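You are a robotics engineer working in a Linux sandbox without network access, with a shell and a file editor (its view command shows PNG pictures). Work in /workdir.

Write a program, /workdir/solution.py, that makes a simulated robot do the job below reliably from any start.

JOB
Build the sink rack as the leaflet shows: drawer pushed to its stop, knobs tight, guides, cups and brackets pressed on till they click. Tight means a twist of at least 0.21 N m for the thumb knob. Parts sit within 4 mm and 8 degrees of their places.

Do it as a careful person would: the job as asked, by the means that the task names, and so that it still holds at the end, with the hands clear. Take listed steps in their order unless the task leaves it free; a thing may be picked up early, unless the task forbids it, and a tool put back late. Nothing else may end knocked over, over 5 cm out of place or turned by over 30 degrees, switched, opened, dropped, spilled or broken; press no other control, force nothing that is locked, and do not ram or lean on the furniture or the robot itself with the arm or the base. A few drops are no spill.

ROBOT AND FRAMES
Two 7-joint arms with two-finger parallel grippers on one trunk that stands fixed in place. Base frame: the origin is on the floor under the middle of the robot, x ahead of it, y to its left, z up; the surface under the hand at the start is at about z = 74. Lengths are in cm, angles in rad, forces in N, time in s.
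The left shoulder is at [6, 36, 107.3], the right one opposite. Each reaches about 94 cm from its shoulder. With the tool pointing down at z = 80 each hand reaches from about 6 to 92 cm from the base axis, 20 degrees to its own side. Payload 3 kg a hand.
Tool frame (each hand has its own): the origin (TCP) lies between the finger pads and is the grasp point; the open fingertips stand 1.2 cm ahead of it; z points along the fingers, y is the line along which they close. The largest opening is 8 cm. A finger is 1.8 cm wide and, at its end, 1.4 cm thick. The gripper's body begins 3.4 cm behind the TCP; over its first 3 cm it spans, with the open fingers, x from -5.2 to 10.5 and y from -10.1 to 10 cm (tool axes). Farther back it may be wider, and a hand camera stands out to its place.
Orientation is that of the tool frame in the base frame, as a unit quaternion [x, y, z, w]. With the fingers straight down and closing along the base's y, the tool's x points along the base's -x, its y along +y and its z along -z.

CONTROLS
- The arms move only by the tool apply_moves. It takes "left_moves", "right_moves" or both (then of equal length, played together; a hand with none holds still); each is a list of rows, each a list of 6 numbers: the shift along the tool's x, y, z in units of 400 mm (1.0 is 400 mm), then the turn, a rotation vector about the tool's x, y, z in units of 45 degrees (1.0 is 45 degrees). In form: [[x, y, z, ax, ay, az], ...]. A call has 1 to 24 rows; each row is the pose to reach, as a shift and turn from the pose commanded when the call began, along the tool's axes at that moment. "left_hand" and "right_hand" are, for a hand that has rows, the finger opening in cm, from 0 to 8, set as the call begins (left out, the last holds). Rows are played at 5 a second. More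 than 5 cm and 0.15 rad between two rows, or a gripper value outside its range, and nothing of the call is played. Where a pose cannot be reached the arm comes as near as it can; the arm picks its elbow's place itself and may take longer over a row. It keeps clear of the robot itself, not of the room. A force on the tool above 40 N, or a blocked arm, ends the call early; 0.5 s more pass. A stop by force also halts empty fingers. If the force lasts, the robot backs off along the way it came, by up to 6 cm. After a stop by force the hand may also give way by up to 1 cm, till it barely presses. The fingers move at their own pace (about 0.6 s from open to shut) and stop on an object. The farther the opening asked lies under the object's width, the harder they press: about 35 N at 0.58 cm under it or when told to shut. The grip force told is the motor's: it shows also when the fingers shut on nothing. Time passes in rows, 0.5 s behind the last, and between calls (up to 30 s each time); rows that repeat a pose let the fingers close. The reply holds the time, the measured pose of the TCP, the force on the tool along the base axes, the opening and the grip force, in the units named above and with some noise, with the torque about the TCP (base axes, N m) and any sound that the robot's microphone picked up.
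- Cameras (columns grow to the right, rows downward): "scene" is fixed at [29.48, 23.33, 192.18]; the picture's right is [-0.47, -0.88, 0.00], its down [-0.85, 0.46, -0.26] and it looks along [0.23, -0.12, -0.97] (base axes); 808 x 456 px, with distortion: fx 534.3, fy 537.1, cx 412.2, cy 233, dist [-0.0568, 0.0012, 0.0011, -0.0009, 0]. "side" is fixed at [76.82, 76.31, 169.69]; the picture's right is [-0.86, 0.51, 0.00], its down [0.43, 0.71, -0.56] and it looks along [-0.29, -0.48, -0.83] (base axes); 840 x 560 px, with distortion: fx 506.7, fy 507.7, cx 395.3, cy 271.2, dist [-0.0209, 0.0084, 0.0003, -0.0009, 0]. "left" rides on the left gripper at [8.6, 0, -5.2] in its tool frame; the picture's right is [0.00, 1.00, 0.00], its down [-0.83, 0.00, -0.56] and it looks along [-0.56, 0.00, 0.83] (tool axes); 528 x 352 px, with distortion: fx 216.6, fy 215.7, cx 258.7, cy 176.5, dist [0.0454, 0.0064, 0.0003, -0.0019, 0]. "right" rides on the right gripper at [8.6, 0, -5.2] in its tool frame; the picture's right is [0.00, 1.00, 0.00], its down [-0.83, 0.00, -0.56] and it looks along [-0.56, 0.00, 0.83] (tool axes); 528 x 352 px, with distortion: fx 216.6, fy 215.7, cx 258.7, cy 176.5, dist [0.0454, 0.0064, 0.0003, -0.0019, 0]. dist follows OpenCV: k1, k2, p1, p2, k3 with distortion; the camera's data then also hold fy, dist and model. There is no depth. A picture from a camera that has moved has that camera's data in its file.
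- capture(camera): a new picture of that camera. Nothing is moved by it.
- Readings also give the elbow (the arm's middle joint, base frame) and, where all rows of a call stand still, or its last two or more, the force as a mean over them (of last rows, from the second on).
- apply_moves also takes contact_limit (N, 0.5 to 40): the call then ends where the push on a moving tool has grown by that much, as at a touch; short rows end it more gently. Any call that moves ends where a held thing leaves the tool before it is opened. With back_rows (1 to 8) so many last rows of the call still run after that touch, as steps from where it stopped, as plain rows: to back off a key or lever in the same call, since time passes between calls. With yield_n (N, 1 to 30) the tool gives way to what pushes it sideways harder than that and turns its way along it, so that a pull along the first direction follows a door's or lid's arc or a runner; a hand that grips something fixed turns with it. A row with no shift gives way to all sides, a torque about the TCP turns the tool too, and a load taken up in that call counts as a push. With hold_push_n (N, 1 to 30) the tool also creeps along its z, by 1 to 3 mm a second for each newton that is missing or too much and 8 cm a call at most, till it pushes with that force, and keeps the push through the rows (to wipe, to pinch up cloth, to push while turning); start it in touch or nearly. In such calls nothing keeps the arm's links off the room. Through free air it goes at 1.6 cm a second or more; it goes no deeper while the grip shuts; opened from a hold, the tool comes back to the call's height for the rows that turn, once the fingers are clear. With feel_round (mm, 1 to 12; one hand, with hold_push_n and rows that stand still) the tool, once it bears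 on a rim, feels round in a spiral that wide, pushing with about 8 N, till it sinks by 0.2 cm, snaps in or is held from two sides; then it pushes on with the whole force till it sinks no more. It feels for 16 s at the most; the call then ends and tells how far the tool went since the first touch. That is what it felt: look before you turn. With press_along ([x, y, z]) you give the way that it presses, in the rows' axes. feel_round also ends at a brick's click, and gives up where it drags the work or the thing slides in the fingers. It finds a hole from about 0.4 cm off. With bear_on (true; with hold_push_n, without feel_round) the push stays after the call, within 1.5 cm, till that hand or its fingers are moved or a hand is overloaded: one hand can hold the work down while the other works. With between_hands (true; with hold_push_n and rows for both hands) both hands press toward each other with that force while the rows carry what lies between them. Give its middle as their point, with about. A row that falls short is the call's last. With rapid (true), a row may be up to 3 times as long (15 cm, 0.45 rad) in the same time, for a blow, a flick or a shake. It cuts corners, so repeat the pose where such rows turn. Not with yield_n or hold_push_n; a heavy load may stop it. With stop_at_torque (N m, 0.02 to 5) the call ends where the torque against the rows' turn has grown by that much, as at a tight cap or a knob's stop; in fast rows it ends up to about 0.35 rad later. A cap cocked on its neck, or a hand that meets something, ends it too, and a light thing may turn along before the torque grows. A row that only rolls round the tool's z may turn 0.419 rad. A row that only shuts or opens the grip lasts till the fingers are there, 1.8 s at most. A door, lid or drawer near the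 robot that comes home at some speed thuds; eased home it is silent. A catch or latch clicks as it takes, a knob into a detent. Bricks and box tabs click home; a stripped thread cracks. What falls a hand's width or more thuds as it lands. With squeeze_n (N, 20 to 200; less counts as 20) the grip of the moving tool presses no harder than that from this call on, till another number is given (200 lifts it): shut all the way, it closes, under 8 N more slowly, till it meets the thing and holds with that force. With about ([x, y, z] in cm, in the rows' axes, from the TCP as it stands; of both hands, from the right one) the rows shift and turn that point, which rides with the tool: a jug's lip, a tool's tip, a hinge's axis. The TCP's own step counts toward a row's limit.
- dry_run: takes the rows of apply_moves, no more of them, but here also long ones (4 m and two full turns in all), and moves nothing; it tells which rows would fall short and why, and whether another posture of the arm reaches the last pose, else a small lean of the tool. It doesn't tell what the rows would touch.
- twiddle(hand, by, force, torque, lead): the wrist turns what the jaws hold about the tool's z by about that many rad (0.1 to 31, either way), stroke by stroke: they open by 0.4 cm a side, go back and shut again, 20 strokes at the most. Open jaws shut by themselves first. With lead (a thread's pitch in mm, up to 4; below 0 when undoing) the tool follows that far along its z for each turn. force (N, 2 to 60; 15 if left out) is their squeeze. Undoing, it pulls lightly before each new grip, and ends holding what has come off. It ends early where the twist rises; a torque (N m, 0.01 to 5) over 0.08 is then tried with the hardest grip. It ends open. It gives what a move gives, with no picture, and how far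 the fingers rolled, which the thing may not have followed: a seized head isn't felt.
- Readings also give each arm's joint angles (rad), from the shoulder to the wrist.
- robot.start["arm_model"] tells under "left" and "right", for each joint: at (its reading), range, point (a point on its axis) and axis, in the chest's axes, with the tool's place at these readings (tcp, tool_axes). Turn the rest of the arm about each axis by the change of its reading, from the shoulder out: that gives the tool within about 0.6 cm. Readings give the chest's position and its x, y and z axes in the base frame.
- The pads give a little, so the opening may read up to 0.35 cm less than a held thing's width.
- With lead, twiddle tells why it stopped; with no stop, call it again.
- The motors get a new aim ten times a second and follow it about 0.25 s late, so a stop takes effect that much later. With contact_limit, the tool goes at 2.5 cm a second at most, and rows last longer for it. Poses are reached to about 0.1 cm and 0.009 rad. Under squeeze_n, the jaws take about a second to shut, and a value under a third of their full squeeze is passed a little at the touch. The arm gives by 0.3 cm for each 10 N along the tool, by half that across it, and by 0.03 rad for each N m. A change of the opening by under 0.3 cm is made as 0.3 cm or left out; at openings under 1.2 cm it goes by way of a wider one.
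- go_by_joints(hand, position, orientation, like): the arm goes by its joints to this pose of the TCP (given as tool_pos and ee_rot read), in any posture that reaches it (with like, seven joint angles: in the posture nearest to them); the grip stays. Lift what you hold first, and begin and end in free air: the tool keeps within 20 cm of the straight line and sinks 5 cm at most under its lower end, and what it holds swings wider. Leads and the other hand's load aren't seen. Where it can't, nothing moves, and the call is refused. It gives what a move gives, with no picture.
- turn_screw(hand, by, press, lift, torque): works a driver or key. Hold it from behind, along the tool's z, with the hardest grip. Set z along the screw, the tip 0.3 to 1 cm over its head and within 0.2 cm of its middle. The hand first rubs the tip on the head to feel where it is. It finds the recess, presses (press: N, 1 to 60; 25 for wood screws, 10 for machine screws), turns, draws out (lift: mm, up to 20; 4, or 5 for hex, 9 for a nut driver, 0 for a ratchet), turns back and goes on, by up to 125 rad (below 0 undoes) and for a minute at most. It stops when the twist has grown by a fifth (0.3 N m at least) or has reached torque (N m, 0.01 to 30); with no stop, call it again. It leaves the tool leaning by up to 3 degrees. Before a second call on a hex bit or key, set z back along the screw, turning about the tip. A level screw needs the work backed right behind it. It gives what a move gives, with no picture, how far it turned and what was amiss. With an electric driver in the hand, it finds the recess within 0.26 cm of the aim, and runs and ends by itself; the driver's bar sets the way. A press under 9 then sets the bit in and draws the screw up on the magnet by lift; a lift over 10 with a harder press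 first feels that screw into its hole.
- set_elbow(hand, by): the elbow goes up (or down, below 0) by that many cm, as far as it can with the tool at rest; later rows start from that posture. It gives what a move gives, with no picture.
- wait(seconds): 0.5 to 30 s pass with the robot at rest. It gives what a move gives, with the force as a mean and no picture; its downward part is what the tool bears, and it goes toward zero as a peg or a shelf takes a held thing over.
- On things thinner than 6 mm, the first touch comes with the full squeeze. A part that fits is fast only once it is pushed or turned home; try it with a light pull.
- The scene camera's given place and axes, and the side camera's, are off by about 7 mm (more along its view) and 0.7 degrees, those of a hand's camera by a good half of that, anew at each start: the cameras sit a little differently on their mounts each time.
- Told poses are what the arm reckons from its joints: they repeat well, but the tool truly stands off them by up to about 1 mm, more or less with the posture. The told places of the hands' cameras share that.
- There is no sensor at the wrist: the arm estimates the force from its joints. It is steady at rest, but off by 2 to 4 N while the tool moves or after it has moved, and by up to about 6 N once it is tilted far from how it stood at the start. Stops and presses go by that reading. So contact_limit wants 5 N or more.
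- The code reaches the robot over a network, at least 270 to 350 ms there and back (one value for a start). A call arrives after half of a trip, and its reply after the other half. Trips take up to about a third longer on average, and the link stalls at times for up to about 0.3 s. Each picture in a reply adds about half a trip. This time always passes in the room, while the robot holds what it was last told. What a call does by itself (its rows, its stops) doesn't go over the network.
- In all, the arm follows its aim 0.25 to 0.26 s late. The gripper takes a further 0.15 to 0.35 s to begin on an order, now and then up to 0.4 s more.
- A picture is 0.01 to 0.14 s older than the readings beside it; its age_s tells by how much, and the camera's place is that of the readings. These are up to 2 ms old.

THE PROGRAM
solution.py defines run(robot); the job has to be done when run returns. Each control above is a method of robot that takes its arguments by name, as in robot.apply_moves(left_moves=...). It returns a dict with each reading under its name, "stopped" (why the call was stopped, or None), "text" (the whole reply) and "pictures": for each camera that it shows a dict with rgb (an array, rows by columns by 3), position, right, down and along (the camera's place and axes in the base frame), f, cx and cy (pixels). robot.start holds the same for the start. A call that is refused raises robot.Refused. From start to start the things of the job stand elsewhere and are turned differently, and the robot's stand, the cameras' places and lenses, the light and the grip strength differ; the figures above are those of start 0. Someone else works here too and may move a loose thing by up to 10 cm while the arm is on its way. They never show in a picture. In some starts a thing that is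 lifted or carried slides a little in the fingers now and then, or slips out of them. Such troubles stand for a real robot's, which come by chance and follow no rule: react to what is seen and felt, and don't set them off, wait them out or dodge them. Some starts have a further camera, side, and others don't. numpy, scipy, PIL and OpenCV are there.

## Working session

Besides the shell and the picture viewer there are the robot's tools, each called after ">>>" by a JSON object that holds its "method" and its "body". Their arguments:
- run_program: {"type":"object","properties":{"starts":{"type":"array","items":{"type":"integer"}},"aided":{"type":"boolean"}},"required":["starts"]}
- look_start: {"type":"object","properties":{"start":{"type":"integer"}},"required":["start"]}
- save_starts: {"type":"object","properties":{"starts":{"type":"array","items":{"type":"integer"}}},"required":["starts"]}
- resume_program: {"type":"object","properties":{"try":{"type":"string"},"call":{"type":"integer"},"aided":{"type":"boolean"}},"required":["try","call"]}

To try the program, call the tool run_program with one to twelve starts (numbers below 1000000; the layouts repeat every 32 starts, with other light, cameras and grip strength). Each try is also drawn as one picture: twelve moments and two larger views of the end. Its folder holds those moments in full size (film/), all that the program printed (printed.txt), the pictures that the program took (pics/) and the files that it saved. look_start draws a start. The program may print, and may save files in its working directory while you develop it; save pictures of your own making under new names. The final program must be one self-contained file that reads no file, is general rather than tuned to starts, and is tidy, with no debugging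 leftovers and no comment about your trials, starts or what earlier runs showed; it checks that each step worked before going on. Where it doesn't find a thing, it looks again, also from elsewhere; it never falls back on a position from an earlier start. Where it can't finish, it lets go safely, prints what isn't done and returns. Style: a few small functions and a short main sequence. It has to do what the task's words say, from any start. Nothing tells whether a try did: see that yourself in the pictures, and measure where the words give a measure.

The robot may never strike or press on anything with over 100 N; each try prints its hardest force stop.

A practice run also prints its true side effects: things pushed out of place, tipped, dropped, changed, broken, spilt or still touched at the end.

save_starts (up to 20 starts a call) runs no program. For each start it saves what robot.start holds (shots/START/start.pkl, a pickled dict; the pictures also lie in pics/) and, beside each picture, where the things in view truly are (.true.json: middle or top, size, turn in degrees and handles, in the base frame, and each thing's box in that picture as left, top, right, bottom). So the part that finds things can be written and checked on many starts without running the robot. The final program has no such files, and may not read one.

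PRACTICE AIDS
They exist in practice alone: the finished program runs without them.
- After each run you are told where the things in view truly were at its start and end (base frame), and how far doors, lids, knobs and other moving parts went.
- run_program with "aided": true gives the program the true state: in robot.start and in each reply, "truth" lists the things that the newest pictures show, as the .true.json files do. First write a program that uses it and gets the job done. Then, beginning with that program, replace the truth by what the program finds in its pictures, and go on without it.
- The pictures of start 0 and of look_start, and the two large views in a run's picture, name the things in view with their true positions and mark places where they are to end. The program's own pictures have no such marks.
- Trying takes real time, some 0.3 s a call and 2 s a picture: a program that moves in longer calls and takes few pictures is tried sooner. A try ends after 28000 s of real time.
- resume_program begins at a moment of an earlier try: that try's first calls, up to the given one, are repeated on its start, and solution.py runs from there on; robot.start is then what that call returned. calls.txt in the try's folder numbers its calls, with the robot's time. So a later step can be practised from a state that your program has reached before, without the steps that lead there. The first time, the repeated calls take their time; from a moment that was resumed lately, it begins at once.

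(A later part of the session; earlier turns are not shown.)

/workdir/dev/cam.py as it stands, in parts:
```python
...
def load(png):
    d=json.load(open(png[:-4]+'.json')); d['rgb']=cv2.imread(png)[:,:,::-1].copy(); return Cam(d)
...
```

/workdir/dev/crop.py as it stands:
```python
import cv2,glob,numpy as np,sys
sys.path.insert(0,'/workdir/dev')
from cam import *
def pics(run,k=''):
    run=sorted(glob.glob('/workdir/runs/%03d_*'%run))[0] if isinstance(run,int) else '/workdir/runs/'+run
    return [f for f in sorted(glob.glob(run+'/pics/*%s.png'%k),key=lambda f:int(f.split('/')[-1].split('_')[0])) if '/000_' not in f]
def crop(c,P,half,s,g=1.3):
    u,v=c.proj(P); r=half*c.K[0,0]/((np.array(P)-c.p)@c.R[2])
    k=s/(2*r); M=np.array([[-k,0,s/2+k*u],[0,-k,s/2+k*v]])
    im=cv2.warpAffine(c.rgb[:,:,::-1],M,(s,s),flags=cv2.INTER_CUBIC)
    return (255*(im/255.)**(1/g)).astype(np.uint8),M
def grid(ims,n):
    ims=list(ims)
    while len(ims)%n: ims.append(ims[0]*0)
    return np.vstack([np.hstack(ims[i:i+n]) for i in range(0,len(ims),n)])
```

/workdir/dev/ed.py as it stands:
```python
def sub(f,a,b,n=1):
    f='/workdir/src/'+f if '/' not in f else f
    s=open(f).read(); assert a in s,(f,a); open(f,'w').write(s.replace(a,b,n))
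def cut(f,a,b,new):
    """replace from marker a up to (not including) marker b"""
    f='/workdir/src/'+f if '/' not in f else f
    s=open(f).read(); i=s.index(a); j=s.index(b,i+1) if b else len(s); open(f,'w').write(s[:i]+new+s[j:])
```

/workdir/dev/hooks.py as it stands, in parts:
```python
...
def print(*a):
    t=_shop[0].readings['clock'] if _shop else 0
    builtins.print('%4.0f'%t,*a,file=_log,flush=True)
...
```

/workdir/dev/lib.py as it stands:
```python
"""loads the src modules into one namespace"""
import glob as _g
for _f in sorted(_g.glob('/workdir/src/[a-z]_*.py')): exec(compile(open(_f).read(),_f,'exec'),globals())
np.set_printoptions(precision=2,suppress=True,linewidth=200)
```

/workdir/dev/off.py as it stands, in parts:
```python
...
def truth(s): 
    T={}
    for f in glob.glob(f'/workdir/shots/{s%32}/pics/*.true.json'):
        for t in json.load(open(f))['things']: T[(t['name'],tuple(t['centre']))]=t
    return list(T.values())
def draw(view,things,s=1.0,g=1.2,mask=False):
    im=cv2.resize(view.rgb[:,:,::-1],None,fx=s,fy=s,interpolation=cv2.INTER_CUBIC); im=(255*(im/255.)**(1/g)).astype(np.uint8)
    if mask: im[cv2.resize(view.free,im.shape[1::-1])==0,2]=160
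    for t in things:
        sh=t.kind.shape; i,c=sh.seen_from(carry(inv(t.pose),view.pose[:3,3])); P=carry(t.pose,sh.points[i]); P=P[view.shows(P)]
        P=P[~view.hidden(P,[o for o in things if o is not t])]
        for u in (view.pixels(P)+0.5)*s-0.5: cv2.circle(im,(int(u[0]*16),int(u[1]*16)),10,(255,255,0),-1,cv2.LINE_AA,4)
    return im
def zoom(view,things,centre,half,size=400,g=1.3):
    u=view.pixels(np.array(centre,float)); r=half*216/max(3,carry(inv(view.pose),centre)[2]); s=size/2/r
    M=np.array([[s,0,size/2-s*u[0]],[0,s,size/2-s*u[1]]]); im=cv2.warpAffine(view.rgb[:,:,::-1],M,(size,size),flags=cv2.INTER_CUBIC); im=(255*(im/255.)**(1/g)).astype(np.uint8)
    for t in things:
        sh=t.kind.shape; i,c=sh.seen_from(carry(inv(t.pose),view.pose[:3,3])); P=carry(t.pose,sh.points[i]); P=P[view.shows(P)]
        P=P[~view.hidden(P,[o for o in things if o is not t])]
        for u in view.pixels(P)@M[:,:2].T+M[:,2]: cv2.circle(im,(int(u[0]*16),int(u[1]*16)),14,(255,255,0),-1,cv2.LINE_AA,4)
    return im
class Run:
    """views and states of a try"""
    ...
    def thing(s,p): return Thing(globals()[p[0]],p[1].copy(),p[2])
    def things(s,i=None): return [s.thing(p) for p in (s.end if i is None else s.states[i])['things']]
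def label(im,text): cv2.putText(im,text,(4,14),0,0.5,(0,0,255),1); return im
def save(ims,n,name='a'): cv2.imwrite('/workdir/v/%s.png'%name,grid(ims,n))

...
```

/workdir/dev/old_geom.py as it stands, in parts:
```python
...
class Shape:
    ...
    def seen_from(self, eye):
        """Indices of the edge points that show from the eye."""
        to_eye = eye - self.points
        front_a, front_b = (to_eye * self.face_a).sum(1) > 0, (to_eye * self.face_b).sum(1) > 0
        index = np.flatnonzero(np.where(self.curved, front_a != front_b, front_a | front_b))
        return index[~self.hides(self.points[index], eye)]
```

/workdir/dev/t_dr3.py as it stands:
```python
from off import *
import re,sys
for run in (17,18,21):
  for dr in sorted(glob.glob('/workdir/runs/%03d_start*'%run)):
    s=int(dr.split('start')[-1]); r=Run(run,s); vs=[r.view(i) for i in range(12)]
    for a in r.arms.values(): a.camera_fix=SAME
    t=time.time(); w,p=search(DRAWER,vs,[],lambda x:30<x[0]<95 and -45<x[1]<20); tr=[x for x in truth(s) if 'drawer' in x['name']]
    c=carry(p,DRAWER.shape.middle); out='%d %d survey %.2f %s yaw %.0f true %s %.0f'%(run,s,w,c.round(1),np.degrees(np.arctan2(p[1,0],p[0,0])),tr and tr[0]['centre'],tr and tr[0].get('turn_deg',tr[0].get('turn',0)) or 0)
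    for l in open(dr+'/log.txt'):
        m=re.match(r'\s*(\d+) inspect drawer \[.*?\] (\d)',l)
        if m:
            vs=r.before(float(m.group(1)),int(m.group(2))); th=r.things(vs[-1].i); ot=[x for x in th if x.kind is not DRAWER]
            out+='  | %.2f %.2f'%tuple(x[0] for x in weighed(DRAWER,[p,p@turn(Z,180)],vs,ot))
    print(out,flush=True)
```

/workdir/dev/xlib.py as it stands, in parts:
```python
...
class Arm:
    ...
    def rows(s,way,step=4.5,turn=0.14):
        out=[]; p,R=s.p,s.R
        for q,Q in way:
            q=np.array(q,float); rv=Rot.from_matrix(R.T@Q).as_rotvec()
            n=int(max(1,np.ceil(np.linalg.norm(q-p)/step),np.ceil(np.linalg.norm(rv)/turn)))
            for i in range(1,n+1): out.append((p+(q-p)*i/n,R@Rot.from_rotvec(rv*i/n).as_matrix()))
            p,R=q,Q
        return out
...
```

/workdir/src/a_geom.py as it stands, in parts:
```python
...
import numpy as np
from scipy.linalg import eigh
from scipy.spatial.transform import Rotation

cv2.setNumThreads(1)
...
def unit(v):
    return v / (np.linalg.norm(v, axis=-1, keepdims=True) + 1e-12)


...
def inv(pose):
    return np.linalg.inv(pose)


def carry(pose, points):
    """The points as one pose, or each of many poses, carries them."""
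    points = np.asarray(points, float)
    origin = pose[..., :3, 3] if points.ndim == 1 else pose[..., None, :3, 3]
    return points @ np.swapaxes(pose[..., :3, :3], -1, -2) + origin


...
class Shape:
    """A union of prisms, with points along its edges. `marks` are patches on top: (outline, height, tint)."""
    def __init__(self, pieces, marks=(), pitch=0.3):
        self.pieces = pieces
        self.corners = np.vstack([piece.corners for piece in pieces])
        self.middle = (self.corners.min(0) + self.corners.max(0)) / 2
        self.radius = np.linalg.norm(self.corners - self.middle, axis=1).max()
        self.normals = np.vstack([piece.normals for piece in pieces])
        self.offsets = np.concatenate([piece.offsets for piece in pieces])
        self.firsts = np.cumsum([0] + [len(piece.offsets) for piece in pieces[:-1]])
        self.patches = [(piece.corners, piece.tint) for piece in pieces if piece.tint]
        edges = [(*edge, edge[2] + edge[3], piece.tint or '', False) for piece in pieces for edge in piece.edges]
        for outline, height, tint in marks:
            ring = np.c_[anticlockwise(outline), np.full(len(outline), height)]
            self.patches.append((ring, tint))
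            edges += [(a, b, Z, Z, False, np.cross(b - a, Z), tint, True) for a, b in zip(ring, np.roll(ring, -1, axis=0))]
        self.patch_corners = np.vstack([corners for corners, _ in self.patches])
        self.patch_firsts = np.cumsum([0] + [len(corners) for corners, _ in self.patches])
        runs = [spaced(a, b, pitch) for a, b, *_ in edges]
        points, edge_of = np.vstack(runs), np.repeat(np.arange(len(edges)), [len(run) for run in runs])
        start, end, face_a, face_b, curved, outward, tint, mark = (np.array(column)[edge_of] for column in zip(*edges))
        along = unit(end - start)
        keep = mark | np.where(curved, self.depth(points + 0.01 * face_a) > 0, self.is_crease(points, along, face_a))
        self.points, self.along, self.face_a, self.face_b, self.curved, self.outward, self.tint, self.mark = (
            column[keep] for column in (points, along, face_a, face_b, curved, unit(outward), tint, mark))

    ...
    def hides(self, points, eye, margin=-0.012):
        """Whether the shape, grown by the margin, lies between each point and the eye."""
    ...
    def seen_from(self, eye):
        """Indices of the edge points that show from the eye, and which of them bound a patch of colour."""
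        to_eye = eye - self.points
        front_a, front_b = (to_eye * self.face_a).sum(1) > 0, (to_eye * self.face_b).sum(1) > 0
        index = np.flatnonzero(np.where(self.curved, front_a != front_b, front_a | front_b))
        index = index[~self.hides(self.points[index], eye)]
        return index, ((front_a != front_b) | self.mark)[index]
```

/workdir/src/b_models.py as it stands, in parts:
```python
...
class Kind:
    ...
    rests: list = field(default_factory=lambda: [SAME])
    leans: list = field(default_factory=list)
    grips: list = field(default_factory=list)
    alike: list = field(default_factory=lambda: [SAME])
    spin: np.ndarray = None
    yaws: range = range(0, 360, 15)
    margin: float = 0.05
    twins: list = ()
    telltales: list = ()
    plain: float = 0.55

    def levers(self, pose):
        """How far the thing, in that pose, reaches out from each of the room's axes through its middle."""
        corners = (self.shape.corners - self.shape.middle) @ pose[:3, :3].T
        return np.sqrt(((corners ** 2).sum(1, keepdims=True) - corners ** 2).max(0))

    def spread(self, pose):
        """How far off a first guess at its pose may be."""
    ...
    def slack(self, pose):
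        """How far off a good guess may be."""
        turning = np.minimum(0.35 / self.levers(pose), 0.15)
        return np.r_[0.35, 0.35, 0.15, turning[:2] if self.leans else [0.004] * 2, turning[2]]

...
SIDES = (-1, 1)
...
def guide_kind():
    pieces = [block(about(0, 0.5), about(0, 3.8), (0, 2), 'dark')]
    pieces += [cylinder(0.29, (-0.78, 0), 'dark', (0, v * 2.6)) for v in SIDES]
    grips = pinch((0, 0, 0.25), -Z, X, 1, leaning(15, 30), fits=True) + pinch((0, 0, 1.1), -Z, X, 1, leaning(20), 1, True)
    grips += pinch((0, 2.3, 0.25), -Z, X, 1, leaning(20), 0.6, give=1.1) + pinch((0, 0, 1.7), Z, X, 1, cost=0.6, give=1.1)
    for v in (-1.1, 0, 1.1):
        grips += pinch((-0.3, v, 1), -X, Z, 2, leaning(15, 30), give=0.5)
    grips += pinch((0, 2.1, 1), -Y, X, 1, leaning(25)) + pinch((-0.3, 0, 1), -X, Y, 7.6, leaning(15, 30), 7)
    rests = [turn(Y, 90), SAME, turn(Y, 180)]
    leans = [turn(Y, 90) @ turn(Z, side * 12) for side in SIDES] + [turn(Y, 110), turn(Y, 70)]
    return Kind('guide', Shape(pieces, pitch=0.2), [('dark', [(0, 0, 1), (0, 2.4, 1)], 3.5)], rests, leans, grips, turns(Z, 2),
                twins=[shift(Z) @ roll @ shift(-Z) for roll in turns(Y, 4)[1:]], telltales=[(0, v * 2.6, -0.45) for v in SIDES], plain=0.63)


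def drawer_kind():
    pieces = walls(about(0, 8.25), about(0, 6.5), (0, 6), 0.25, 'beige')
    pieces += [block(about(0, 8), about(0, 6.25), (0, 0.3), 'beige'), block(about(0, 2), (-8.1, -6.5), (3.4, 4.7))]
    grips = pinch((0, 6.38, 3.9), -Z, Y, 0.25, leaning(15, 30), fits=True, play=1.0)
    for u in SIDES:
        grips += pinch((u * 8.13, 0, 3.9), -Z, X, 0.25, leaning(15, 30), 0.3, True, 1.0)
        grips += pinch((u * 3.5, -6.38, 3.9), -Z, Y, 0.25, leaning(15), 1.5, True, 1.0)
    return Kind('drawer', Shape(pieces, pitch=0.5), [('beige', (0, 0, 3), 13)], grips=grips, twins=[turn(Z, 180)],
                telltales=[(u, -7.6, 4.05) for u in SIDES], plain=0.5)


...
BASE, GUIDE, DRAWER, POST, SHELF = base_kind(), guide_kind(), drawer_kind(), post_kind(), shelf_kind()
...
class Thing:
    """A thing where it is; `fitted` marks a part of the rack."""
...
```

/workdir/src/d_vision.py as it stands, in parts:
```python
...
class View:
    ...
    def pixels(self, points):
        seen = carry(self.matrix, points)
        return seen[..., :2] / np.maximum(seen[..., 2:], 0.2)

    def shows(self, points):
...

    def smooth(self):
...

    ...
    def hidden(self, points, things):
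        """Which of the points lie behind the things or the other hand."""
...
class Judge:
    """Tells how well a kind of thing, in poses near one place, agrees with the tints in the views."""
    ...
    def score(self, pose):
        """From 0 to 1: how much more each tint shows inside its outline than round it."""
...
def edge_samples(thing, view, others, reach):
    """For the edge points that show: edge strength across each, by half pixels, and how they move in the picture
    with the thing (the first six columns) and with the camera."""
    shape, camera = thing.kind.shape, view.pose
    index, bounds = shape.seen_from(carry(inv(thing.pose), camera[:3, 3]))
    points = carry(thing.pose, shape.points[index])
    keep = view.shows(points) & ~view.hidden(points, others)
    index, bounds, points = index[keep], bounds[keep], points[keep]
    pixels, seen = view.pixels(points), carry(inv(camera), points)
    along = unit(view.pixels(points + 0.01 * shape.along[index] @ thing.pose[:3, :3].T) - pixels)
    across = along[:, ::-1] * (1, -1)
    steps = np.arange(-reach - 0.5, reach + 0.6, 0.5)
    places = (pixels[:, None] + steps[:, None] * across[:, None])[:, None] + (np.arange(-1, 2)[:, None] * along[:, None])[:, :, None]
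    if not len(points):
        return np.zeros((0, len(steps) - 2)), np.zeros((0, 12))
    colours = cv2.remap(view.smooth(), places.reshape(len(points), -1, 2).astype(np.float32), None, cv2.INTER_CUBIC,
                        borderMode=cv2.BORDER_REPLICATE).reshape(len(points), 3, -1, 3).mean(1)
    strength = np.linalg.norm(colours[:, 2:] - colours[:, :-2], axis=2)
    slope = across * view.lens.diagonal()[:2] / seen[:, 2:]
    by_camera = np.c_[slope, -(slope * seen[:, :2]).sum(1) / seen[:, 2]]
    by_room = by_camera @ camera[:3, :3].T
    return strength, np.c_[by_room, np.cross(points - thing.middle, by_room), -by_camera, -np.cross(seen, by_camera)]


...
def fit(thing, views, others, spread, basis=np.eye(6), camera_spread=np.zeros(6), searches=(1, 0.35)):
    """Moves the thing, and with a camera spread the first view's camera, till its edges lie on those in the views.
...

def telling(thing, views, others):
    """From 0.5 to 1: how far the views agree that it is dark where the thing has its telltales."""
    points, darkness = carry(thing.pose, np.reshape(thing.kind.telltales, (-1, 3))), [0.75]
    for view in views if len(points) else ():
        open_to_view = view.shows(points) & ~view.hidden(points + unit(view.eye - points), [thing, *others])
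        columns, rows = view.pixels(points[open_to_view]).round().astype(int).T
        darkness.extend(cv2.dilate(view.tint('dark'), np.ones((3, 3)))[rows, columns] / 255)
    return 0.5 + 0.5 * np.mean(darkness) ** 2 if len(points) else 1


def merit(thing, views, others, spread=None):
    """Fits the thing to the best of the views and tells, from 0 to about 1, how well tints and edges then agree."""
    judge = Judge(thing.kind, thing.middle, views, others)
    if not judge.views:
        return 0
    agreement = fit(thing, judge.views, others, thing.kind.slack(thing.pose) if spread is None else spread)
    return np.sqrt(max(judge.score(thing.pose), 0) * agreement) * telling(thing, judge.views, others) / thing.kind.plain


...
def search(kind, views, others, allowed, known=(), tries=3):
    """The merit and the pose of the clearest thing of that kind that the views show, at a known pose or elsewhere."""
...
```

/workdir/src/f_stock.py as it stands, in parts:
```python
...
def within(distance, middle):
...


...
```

```bash
cd /workdir/dev; python - <<'E'
from ed import *
cut('d_vision.py','def telling(','def merit(','''def contrast(thing, views, others):
    """From -1 to 1: how far the views agree that the thing's dark part is darker than what shows round it."""
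    shape, steps = thing.kind.dark_part, [0.4] * 10
    for view in views:
        eye = carry(inv(thing.pose), view.eye)
        index = shape.seen_from(eye)
        rim, rays = shape.points[index], shape.points[index] - eye
        across = unit(np.cross(rays, shape.along[index]))
        across *= np.sign((across * shape.outward[index]).sum(1, keepdims=True)) * np.linalg.norm(rays, axis=1, keepdims=True) / 110
        inner, outer = (carry(thing.pose, rim + side * across) for side in SIDES)
        keep = view.shows(outer) & ~view.hidden(inner - 0.3 * unit(inner - view.eye), others) & ~thing.kind.shape.hides(rim, eye)
        keep &= ~shape.hides(eye + 2 * (rays + across), eye)
        lightness = np.log(view.smooth()[..., 2] + 0.03)
        inside, outside = (map_coordinates(lightness, view.pixels(points[keep]).T[::-1], order=1, mode='nearest') for points in (inner, outer))
        steps.extend(np.clip((outside - inside) / 0.25, -1, 1))
    return np.mean(steps)


''')
sub('a_geom.py','from scipy.linalg import eigh\n','from scipy.linalg import eigh\nfrom scipy.ndimage import map_coordinates\n')
sub('a_geom.py','''        """Indices of the edge points that show from the eye, and which of them bound a patch of colour."""''','''        """Indices of the edge points that show from the eye."""''')
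sub('a_geom.py','''        index = index[~self.hides(self.points[index], eye)]
        return index, ((front_a != front_b) | self.mark)[index]''','''        return index[~self.hides(self.points[index], eye)]''')
sub('a_geom.py',"edge[2] + edge[3], piece.tint or '', False) for","False) for")
sub('a_geom.py',"(a, b, Z, Z, False, np.cross(b - a, Z), tint, True)","(a, b, Z, Z, False, True)")
sub('a_geom.py',"start, end, face_a, face_b, curved, outward, tint, mark =","start, end, face_a, face_b, curved, mark =")
sub('a_geom.py','''        self.points, self.along, self.face_a, self.face_b, self.curved, self.outward, self.tint, self.mark = (
            column[keep] for column in (points, along, face_a, face_b, curved, unit(outward), tint, mark))''','''        self.points, self.along, self.face_a, self.face_b, self.curved = (column[keep] for column in (points, along, face_a, face_b, curved))''')
sub('d_vision.py',"across * shape.outward[index])","across * (shape.face_a + shape.face_b)[index])")
sub('d_vision.py','''    index, bounds = shape.seen_from(carry(inv(thing.pose), camera[:3, 3]))''','''    index = shape.seen_from(carry(inv(thing.pose), camera[:3, 3]))''')
sub('d_vision.py','''    index, bounds, points = index[keep], bounds[keep], points[keep]''','''    index, points = index[keep], points[keep]''')
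sub('b_models.py','    telltales: list = ()\n','    dark_part: Shape = None\n')
sub('b_models.py',"telltales=[(0, v * 2.6, -0.45) for v in SIDES], plain=0.63)","dark_part=Shape(pieces, pitch=0.2), plain=0.63)")
sub('b_models.py',"telltales=[(u, -7.6, 4.05) for u in SIDES], plain=0.5)","dark_part=Shape(pieces[-1:], pitch=0.2), plain=0.5)")
sub('d_vision.py'," * telling(thing, judge.views, others) / thing.kind.plain"," / thing.kind.plain")
E
sed -i 's/i,c=sh.seen_from(/i=sh.seen_from(/' off.py
cat > t_g3.py <<'E'
from off import *
import sys
data=pickle.load(open('/workdir/v/guides.pkl','rb')); rows=[]; last=None
for run,s,t,idx,pose,lab,_ in data:
    if last!=(run,s): r=Run(run,s); last=(run,s)
    vs=[r.view(i) for i in idx]; th=r.things(idx[-1]); d=Thing(GUIDE,pose); ot=[x for x in th if not(x.kind is GUIDE and np.linalg.norm(x.middle-d.middle)<0.5)]
    j=Judge(GUIDE,d.middle,vs,ot)
    if not j.views: continue
    ag=fit(d,j.views,ot,GUIDE.slack(d.pose)); sc=max(0,j.score(d.pose)); te=contrast(d,vs,ot)
    tw=Thing(GUIDE,d.pose@GUIDE.twins[1]); ag2=fit(tw,j.views,ot,GUIDE.slack(d.pose)); te2=contrast(tw,vs,ot)
    m=lambda a,c:np.sqrt(max(0,a*c))
    rows.append((run,s,t,len(vs),lab,sc,ag,te,m(ag,te),m(ag2,te2),m(ag2,te2)/(m(ag,te)+1e-6),ag2,te2))
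R=np.array(rows); np.save('/workdir/v/g3.npy',R)
P=R[R[:,4]==1]; N=R[R[:,4]<1]; print(len(P),len(N))
print('true low'); print(P[np.argsort(P[:,8])][:16]); print('twin'); print(P[np.argsort(-P[:,10])][:12]); print('false high'); print(N[np.argsort(-N[:,8])][:10]); print(np.percentile(P[:,5:],[10,50,90],axis=0))
E
time python t_g3.py
```

```text
Traceback (most recent call last):
  File "/workdir/dev/t_g3.py", line 1, in <module>
    from off import *
  File "/workdir/dev/off.py", line 2, in <module>
    from lib import *
  File "/workdir/dev/lib.py", line 3, in <module>
    for _f in sorted(_g.glob('/workdir/src/[a-z]_*.py')): exec(compile(open(_f).read(),_f,'exec'),globals())
                                                          ~~~~^^^^^^^^^^^^^^^^^^^^^^^^^^^^^^^^^^^^^^^^^^^^^^
  File "/workdir/src/b_models.py", line 289, in <module>
    BASE, GUIDE, DRAWER, POST, SHELF = base_kind(), guide_kind(), drawer_kind(), post_kind(), shelf_kind()
                                                                  ~~~~~~~~~~~^^
  File "/workdir/src/b_models.py", line 187, in drawer_kind
    dark_part=Shape(pieces[-1:], pitch=0.2), plain=0.5)
              ~~~~~^^^^^^^^^^^^^^^^^^^^^^^^
  File "/workdir/src/a_geom.py", line 167, in __init__
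    self.patch_corners = np.vstack([corners for corners, _ in self.patches])
                         ~~~~~~~~~^^^^^^^^^^^^^^^^^^^^^^^^^^^^^^^^^^^^^^^^^^
ValueError: need at least one array to concatenate

real	0m0.510s
user	0m0.751s
sys	0m0.060s
```

```bash
cd /workdir/dev; python - <<'E'
from ed import *
sub('a_geom.py',"np.vstack([corners for corners, _ in self.patches])","np.array([corner for corners, _ in self.patches for corner in corners])")
E
time python t_g3.py
```

```text
104 100
true low
[[  17.     18.    607.      2.      1.      0.41    0.23    0.14    0.18    0.15    0.85    0.16    0.15]
 [  17.     18.    550.      3.      1.      0.48    0.12    0.51    0.24    0.27    1.12    0.17    0.44]
 [  21.     13.   1270.      2.      1.      0.35    0.11    0.53    0.24    0.21    0.85    0.1     0.44]
 [  21.     13.    779.      2.      1.      0.45    0.16    0.43    0.27    0.24    0.9     0.16    0.37]
 [  21.     13.    813.      3.      1.      0.36    0.21    0.38    0.28    0.18    0.65    0.15    0.22]
 [  17.     18.    525.      2.      1.      0.48    0.18    0.55    0.31    0.17    0.53    0.07    0.41]
 [  17.     18.    630.      3.      1.      0.45    0.18    0.58    0.32    0.21    0.65    0.09    0.48]
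 [  21.     13.    793.      2.      1.      0.44    0.25    0.44    0.33    0.22    0.67    0.18    0.28]
 [  17.     18.    589.      3.      1.      0.48    0.18    0.66    0.35    0.27    0.79    0.13    0.59]
 [  17.      6.    306.      2.      1.      0.79    0.21    0.94    0.45    0.39    0.88    0.2     0.77]
 [  21.     13.   1672.      2.      1.      0.32    0.42    0.5     0.46    0.31    0.69    0.28    0.35]
 [  21.     13.   1160.      2.      1.      0.28    0.32    0.66    0.46    0.28    0.6     0.18    0.42]
 [  21.     26.    352.      2.      1.      0.52    0.29    0.75    0.47    0.34    0.73    0.22    0.53]
 [  21.     13.    977.      3.      1.      0.33    0.31    0.72    0.47    0.36    0.77    0.25    0.52]
 [  17.     18.    533.      2.      1.      0.6     0.31    0.73    0.47    0.37    0.78    0.22    0.61]
 [  21.     13.    609.      2.      1.      0.23    0.36    0.64    0.48    0.29    0.6     0.22    0.38]]
twin
[[ 17.    22.   296.     3.     1.     0.67   0.33   0.74   0.49   0.58   1.18   0.35   0.97]
 [ 17.    18.   550.     3.     1.     0.48   0.12   0.51   0.24   0.27   1.12   0.17   0.44]
 [ 17.    22.   280.     2.     1.     0.87   0.38   0.94   0.6    0.6    1.     0.43   0.85]
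 [ 21.    26.   275.     2.     1.     0.77   0.26   0.93   0.49   0.48   0.98   0.32   0.72]
 [ 21.    16.   255.     2.     1.     0.91   0.42   0.96   0.64   0.6    0.95   0.42   0.86]
 [ 21.    16.   391.     2.     1.     0.91   0.4    0.94   0.61   0.58   0.95   0.39   0.85]
 [ 21.    16.   351.     2.     1.     0.9    0.41   0.96   0.62   0.59   0.94   0.4    0.86]
 [ 21.    16.   341.     2.     1.     0.9    0.42   0.96   0.64   0.59   0.93   0.41   0.86]
 [ 21.    25.   431.     2.     1.     0.81   0.42   0.98   0.64   0.59   0.93   0.43   0.83]
 [ 17.     4.   259.     2.     1.     0.77   0.29   0.96   0.53   0.48   0.91   0.3    0.78]
 [ 21.     2.   429.     2.     1.     0.83   0.32   0.97   0.55   0.5    0.91   0.32   0.78]
 [ 21.    28.   482.     2.     1.     0.64   0.49   0.9    0.67   0.6    0.91   0.49   0.74]]
false high
[[  21.     13.    445.      2.      0.      0.      0.43    0.67    0.54    0.56    1.03    0.44    0.71]
 [  17.      9.    178.      2.     -1.      0.47    0.2     0.62    0.35    0.3     0.85    0.16    0.57]
 [  17.      4.    194.      2.     -1.      0.15    0.22    0.56    0.35    0.24    0.67    0.13    0.42]
 [  17.     22.    307.      2.      0.      0.17    0.18    0.68    0.35    0.24    0.69    0.11    0.54]
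 [  21.     13.   1235.      2.      0.      0.57    0.14    0.83    0.34    0.33    0.96    0.14    0.73]
 [  21.     13.   1006.      2.      0.      0.24    0.18    0.56    0.32    0.25    0.8     0.17    0.39]
 [  21.     13.    456.      2.      0.      0.      0.32    0.31    0.31    0.3     0.96    0.18    0.49]
 [  21.     21.    237.      2.     -1.      0.64    0.11    0.88    0.31    0.41    1.32    0.19    0.88]
 [  21.     13.    997.      2.      0.      0.28    0.16    0.58    0.31    0.19    0.63    0.1     0.38]
 [  21.     13.   1284.      2.      0.      0.12    0.15    0.58    0.3     0.24    0.82    0.11    0.52]]
[[0.32 0.25 0.66 0.46 0.29 0.65 0.19 0.44]
 [0.67 0.38 0.9  0.57 0.42 0.74 0.27 0.71]
 [0.85 0.5  0.97 0.67 0.55 0.91 0.4  0.79]]
real	0m53.019s
user	1m16.108s
sys	0m2.580s
```

```bash
cd /workdir/dev; python - <<'E'
from ed import *
cut('d_vision.py','def contrast(','def merit(','''def contrast(thing, shape, views, others):
    """From -1 to 1: how far the views agree that this part of the thing is darker than what shows round it."""
    steps = [0.5] * 3
    for view in views:
        eye = carry(inv(thing.pose), view.eye)
        index = shape.seen_from(eye)
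        rim, rays = shape.points[index], shape.points[index] - eye
        across = unit(np.cross(rays, shape.along[index])) * np.linalg.norm(rays, axis=1, keepdims=True) / 130
        across *= np.sign((across * (shape.face_a + shape.face_b)[index]).sum(1, keepdims=True))
        inner, outer = (carry(thing.pose, rim + side * across) for side in SIDES)
        keep = view.shows(outer) & ~view.hidden(carry(thing.pose, rim - 0.3 * unit(rays)), [thing, *others])
        keep &= ~np.any([part.hides(eye + 2 * (rays + across), eye) for part in thing.kind.dark_parts], axis=0)
        lightness = np.log(view.smooth()[..., 2] + 0.03)
        inside, outside = (map_coordinates(lightness, view.pixels(points[keep]).T[::-1], order=1, mode='nearest') for points in (inner, outer))
        steps.extend(np.clip((outside - inside) / 0.25, -1, 1))
    return np.mean(steps)


def showing(thing, judge, others):
    """From 0 to 1: how well the thing's colours show where it is taken to be."""
    tinted = max(judge.score(thing.pose), 0)
    darker = [contrast(thing, shape, judge.views, others) for shape in thing.kind.dark_parts]
    return max(0, np.mean(darker)) * min(1, 3 * tinted) if darker else tinted


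''')
sub('b_models.py','    dark_part: Shape = None\n','    dark_parts: list = ()\n')
sub('b_models.py',"dark_part=Shape(pieces, pitch=0.2), plain=0.63)","dark_parts=[Shape(pieces[:1]), Shape(pieces[1:], pitch=0.15)], plain=0.68)")
sub('b_models.py',"dark_part=Shape(pieces[-1:], pitch=0.2), plain=0.5)","dark_parts=[Shape(pieces[-1:], pitch=0.2)], plain=0.5)")
sub('d_vision.py',"np.sqrt(max(judge.score(thing.pose), 0) * agreement) / thing.kind.plain","np.sqrt(showing(thing, judge, others) * agreement) / thing.kind.plain")
E
sed -i 's/te=contrast(d,vs,ot)/te=showing(d,j,ot)/; s/te2=contrast(tw,vs,ot)/te2=showing(tw,j,ot)/' t_g3.py; time python t_g3.py
```

```text
104 100
true low
[[  17.     18.    607.      2.      1.      0.41    0.23    0.16    0.19    0.16    0.83    0.16    0.17]
 [  21.     13.   1270.      2.      1.      0.35    0.11    0.43    0.22    0.18    0.82    0.1     0.34]
 [  17.     18.    550.      3.      1.      0.48    0.12    0.47    0.23    0.22    0.96    0.17    0.3 ]
 [  21.     13.    779.      2.      1.      0.45    0.16    0.33    0.23    0.18    0.75    0.16    0.2 ]
 [  21.     13.    813.      3.      1.      0.36    0.21    0.31    0.25    0.11    0.42    0.15    0.08]
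 [  17.     18.    525.      2.      1.      0.48    0.18    0.5     0.3     0.15    0.5     0.07    0.33]
 [  17.     18.    630.      3.      1.      0.45    0.18    0.53    0.31    0.18    0.59    0.09    0.36]
 [  17.     18.    589.      3.      1.      0.48    0.18    0.55    0.32    0.23    0.74    0.13    0.43]
 [  21.     13.    793.      2.      1.      0.44    0.25    0.41    0.32    0.12    0.38    0.18    0.08]
 [  21.     13.   1194.      3.      1.      0.2     0.36    0.47    0.41    0.2     0.49    0.21    0.19]
 [  17.     22.    296.      3.      1.      0.67    0.33    0.53    0.42    0.58    1.39    0.35    0.98]
 [  21.     13.    863.      3.      1.      0.22    0.36    0.5     0.42    0.2     0.48    0.21    0.2 ]
 [  21.     13.    609.      2.      1.      0.23    0.36    0.51    0.43    0.21    0.5     0.22    0.21]
 [  21.     13.   1160.      2.      1.      0.28    0.32    0.58    0.43    0.21    0.48    0.18    0.24]
 [  17.      6.    306.      2.      1.      0.79    0.21    0.94    0.45    0.34    0.75    0.2     0.56]
 [  21.     13.    276.      2.      1.      0.26    0.34    0.6     0.45    0.25    0.56    0.26    0.25]]
twin
[[  17.     22.    296.      3.      1.      0.67    0.33    0.53    0.42    0.58    1.39    0.35    0.98]
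 [  17.     18.    550.      3.      1.      0.48    0.12    0.47    0.23    0.22    0.96    0.17    0.3 ]
 [  21.     13.    540.      2.      1.      0.34    0.39    0.72    0.53    0.47    0.89    0.23    0.95]
 [  17.     22.    280.      2.      1.      0.87    0.38    0.94    0.6     0.52    0.86    0.43    0.63]
 [  21.     16.    255.      2.      1.      0.91    0.42    0.94    0.63    0.53    0.84    0.42    0.67]
 [  17.     18.    607.      2.      1.      0.41    0.23    0.16    0.19    0.16    0.83    0.16    0.17]
 [  21.     16.    391.      2.      1.      0.91    0.4     0.95    0.62    0.51    0.83    0.39    0.66]
 [  21.     16.    351.      2.      1.      0.9     0.41    0.95    0.62    0.51    0.83    0.4     0.66]
 [  21.     16.    341.      2.      1.      0.9     0.42    0.94    0.63    0.52    0.82    0.41    0.66]
 [  21.     13.   1270.      2.      1.      0.35    0.11    0.43    0.22    0.18    0.82    0.1     0.34]
 [  21.     26.    275.      2.      1.      0.77    0.26    0.96    0.5     0.4     0.81    0.32    0.5 ]
 [  21.     13.   1531.      2.      1.      0.34    0.44    0.7     0.56    0.45    0.8     0.22    0.89]]
false high
[[  21.     21.    229.      2.     -1.      0.6     0.22    0.55    0.35    0.42    1.2     0.24    0.74]
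 [  21.     30.    278.      2.     -1.      0.48    0.18    0.57    0.32    0.28    0.86    0.15    0.52]
 [  17.     19.    246.      2.     -1.      0.41    0.15    0.63    0.31    0.14    0.45    0.08    0.25]
 [  21.     21.    237.      2.     -1.      0.64    0.11    0.84    0.3     0.37    1.21    0.19    0.7 ]
 [  17.      9.    178.      2.     -1.      0.47    0.2     0.46    0.3     0.28    0.92    0.16    0.49]
 [  21.     13.   1235.      2.      0.      0.57    0.14    0.61    0.29    0.28    0.99    0.14    0.56]
 [  21.     30.    238.      2.     -1.      0.26    0.23    0.36    0.29    0.18    0.62    0.18    0.18]
 [  17.     22.    317.      2.      0.      0.45    0.1     0.72    0.27    0.23    0.86    0.14    0.39]
 [  21.     13.    341.      2.      0.      0.49    0.11    0.65    0.27    0.19    0.72    0.17    0.23]
 [  17.      7.    187.      2.     -1.      0.48    0.14    0.51    0.27    0.21    0.78    0.1     0.44]]
[[0.32 0.25 0.53 0.42 0.22 0.52 0.19 0.25]
 [0.67 0.38 0.91 0.56 0.38 0.63 0.27 0.51]
 [0.85 0.5  0.97 0.67 0.47 0.81 0.4  0.62]]
real	0m56.182s
user	1m17.656s
sys	0m4.477s
```

```bash
cd /workdir/dev; python - <<'E'
from ed import *
sub('b_models.py',"plain=0.68)","plain=0.66)")
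E
cat > t_g4.py <<'E'
from off import *
data=pickle.load(open('/workdir/v/guides.pkl','rb')); ims=[]
for run,s,t,idx,pose,lab,_ in data:
    if (run,s,t) not in [(17,18,607),(17,18,550),(17,18,525),(21,13,1270),(21,13,779),(21,13,813),(21,21,229),(21,13,793)]: continue
    r=Run(run,s); vs=[r.view(i) for i in idx]; th=r.things(idx[-1]); d=Thing(GUIDE,pose); ot=[x for x in th if not(x.kind is GUIDE and np.linalg.norm(x.middle-d.middle)<0.5)]
    w,p=search(GUIDE,vs,ot,within(14,d.middle),[pose]); n=Thing(GUIDE,p); print(run,s,t,round(w,2),d.middle,n.middle,p[2,:3],[(x['centre'],x['tilt']) for x in truth(s) if 'guide' in x['name']])
    for v in vs[:2]: ims.append(label(zoom(v,[n],d.middle,7,280,1.3),'%d %d'%(s,t)))
save(ims,6)
E
python t_g4.py; sed -i 's/for run in (17,18,21)/for run in (17,21)/' t_dr3.py; python t_dr3.py
```

```text
17 18 525.0 0.42 [69.58 -6.86 74.22] [69.17 -7.13 74.32] [-1.    0.01  0.08] [([68.8, -36.9, 74.5], 90), ([69.3, -6.9, 74.5], 90)]
17 18 550.0 0.38 [69.47 -7.19 74.14] [ 61.95 -15.98  75.37] [-0.95  0.02 -0.32] [([68.8, -36.9, 74.5], 90), ([69.3, -6.9, 74.5], 90)]
17 18 607.0 0.5 [ 68.9  -36.66  74.5 ] [ 68.67 -35.89  75.59] [-1.    0.03  0.05] [([68.8, -36.9, 74.5], 90), ([69.3, -6.9, 74.5], 90)]
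21 13 779.0 0.79 [ 49.73 -10.52  75.89] [ 49.8  -10.88  75.76] [ 0. -0.  1.] [([49.8, -10.9, 75.8], 0), ([42.8, -32.0, 74.9], 90)]
21 13 793.0 0.55 [ 49.56 -10.32  75.65] [ 49.86 -11.21  75.84] [ 0.7  -0.06  0.71] [([49.8, -10.9, 75.8], 0), ([42.8, -32.0, 74.9], 90)]
21 13 813.0 0.46 [ 49.68 -10.34  75.67] [ 49.87 -11.22  75.99] [ 0.72 -0.03  0.7 ] [([49.8, -10.9, 75.8], 0), ([42.8, -32.0, 74.9], 90)]
21 13 1270.0 0.54 [ 49.83 -11.12  75.62] [ 60.52 -10.32  76.52] [ 0.01  0.02 -1.  ] [([49.8, -10.9, 75.8], 0), ([42.8, -32.0, 74.9], 90)]
21 21 229.0 0.61 [63.31 33.69 76.01] [63.81 33.45 75.99] [-0.97  0.24  0.06] [([61.7, -38.4, 74.5], 90), ([83.2, -38.5, 74.5], 90)]
17 12 survey 1.17 [ 57.7 -29.   77.1] yaw -90 true [57.7, -29.0, 77.4] 0  | 1.16 0.61
17 14 survey 0.72 [ 62.5 -13.7  77. ] yaw -90 true [62.7, -14.0, 77.4] 0  | 1.12 0.00
17 15 survey 1.09 [ 67.9 -18.9  77. ] yaw -91 true [67.7, -19.0, 77.4] 0  | 1.25 0.39
17 18 survey 0.64 [ 58.3 -23.   77. ] yaw -90 true [57.7, -24.0, 77.4] 0  | 0.92 0.69
17 19 survey 0.73 [ 73.8 -13.6  77. ] yaw 90 true [72.7, -14.0, 77.4] 0  | 0.40 1.12
17 20 survey 0.86 [ 72.8 -13.9  77. ] yaw -90 true [72.7, -14.0, 77.4] 0  | 1.18 0.40
17 22 survey 0.99 [ 67.4 -13.8  77. ] yaw -90 true [67.7, -14.0, 77.4] 0  | 1.22 0.31
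17 23 survey 0.84 [ 72.4 -24.2  77. ] yaw -90 true [72.7, -24.0, 77.4] 0  | 1.14 0.36
17 4 survey 0.92 [ 62.7 -14.   77. ] yaw -90 true [62.7, -14.0, 77.4] 0  | 1.15 0.47
17 6 survey 0.58 [ 57.1 -18.8  77.1] yaw -90 true [57.7, -19.0, 77.4] 0  | 1.00 0.63
17 7 survey 1.02 [ 67.4 -18.8  77. ] yaw -90 true [67.7, -19.0, 77.4] 0  | 1.10 0.79
17 9 survey 0.88 [ 72.8 -18.4  77. ] yaw -90 true [72.7, -19.0, 77.4] 0  | 1.07 0.55
21 0 survey 0.57 [63.8 -8.7 77. ] yaw 90 true [62.7, -9.0, 77.4] 0  | 0.33 1.02  | 0.38 1.08
21 10 survey 0.75 [ 60.2 -13.3  77. ] yaw -5 true [60.2, -13.1, 77.4] 0
21 13 survey 1.21 [ 62.8 -19.2  76.9] yaw -90 true [62.7, -19.0, 77.4] 0  | 1.15 0.62
21 16 survey 1.16 [ 77.3 -14.2  77. ] yaw -89 true [77.7, -14.0, 77.4] 0  | 1.24 0.19
21 2 survey 1.08 [ 72.8 -19.   77. ] yaw -90 true [72.7, -19.0, 77.4] 0  | 1.21 0.48  | 1.03 0.37
21 21 survey 1.04 [ 77.7 -13.9  77.2] yaw -90 true [77.7, -14.0, 77.4] 0  | 1.14 0.41  | 1.07 0.63
21 24 survey 0.83 [ 62.7 -13.6  76.5] yaw -90 true [62.7, -14.0, 77.4] 0  | 1.14 0.45  | 0.88 0.23  | 1.28 0.00  | 0.58 0.41
21 25 survey 1.02 [67.5 -9.2 76.6] yaw -90 true [67.7, -9.0, 77.4] 0  | 1.06 0.33  | 1.03 0.00  | 0.68 0.63  | 1.15 0.00
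21 26 survey 0.69 [ 74.5 -29.2  77. ] yaw 90 true [72.7, -29.0, 77.4] 0  | 0.00 1.12  | 0.00 1.08  | 0.58 0.62  | 0.00 1.15  | 0.39 0.55  | 0.41 1.12  | 0.11 1.09  | 0.00 1.12  | 0.40 1.05  | 0.14 1.11
21 28 survey 0.77 [ 78.  -24.3  77. ] yaw -89 true [77.7, -24.0, 77.4] 0  | 1.03 0.44  | 0.86 0.40
21 30 survey 0.43 [ 30.8 -40.3  77. ] yaw -81 true [62.7, -29.0, 77.4] 0  | 0.00 0.00  | 0.10 0.11  | 0.05 0.01  | 0.00 0.00
21 31 survey 1.14 [ 64.2 -23.4  77. ] yaw 92 true [64.5, -23.4, 77.4] 0  | 1.18 0.42  | 1.13 0.35  | 1.08 0.39  | 1.21 0.38  | 1.17 0.35  | 1.02 0.34  | 1.15 0.53  | 1.05 0.52  | 1.16 0.37  | 1.15 0.39  | 1.03 0.33  | 1.20 0.35  | 1.15 0.32  | 1.00 0.36  | 1.08 0.51
```

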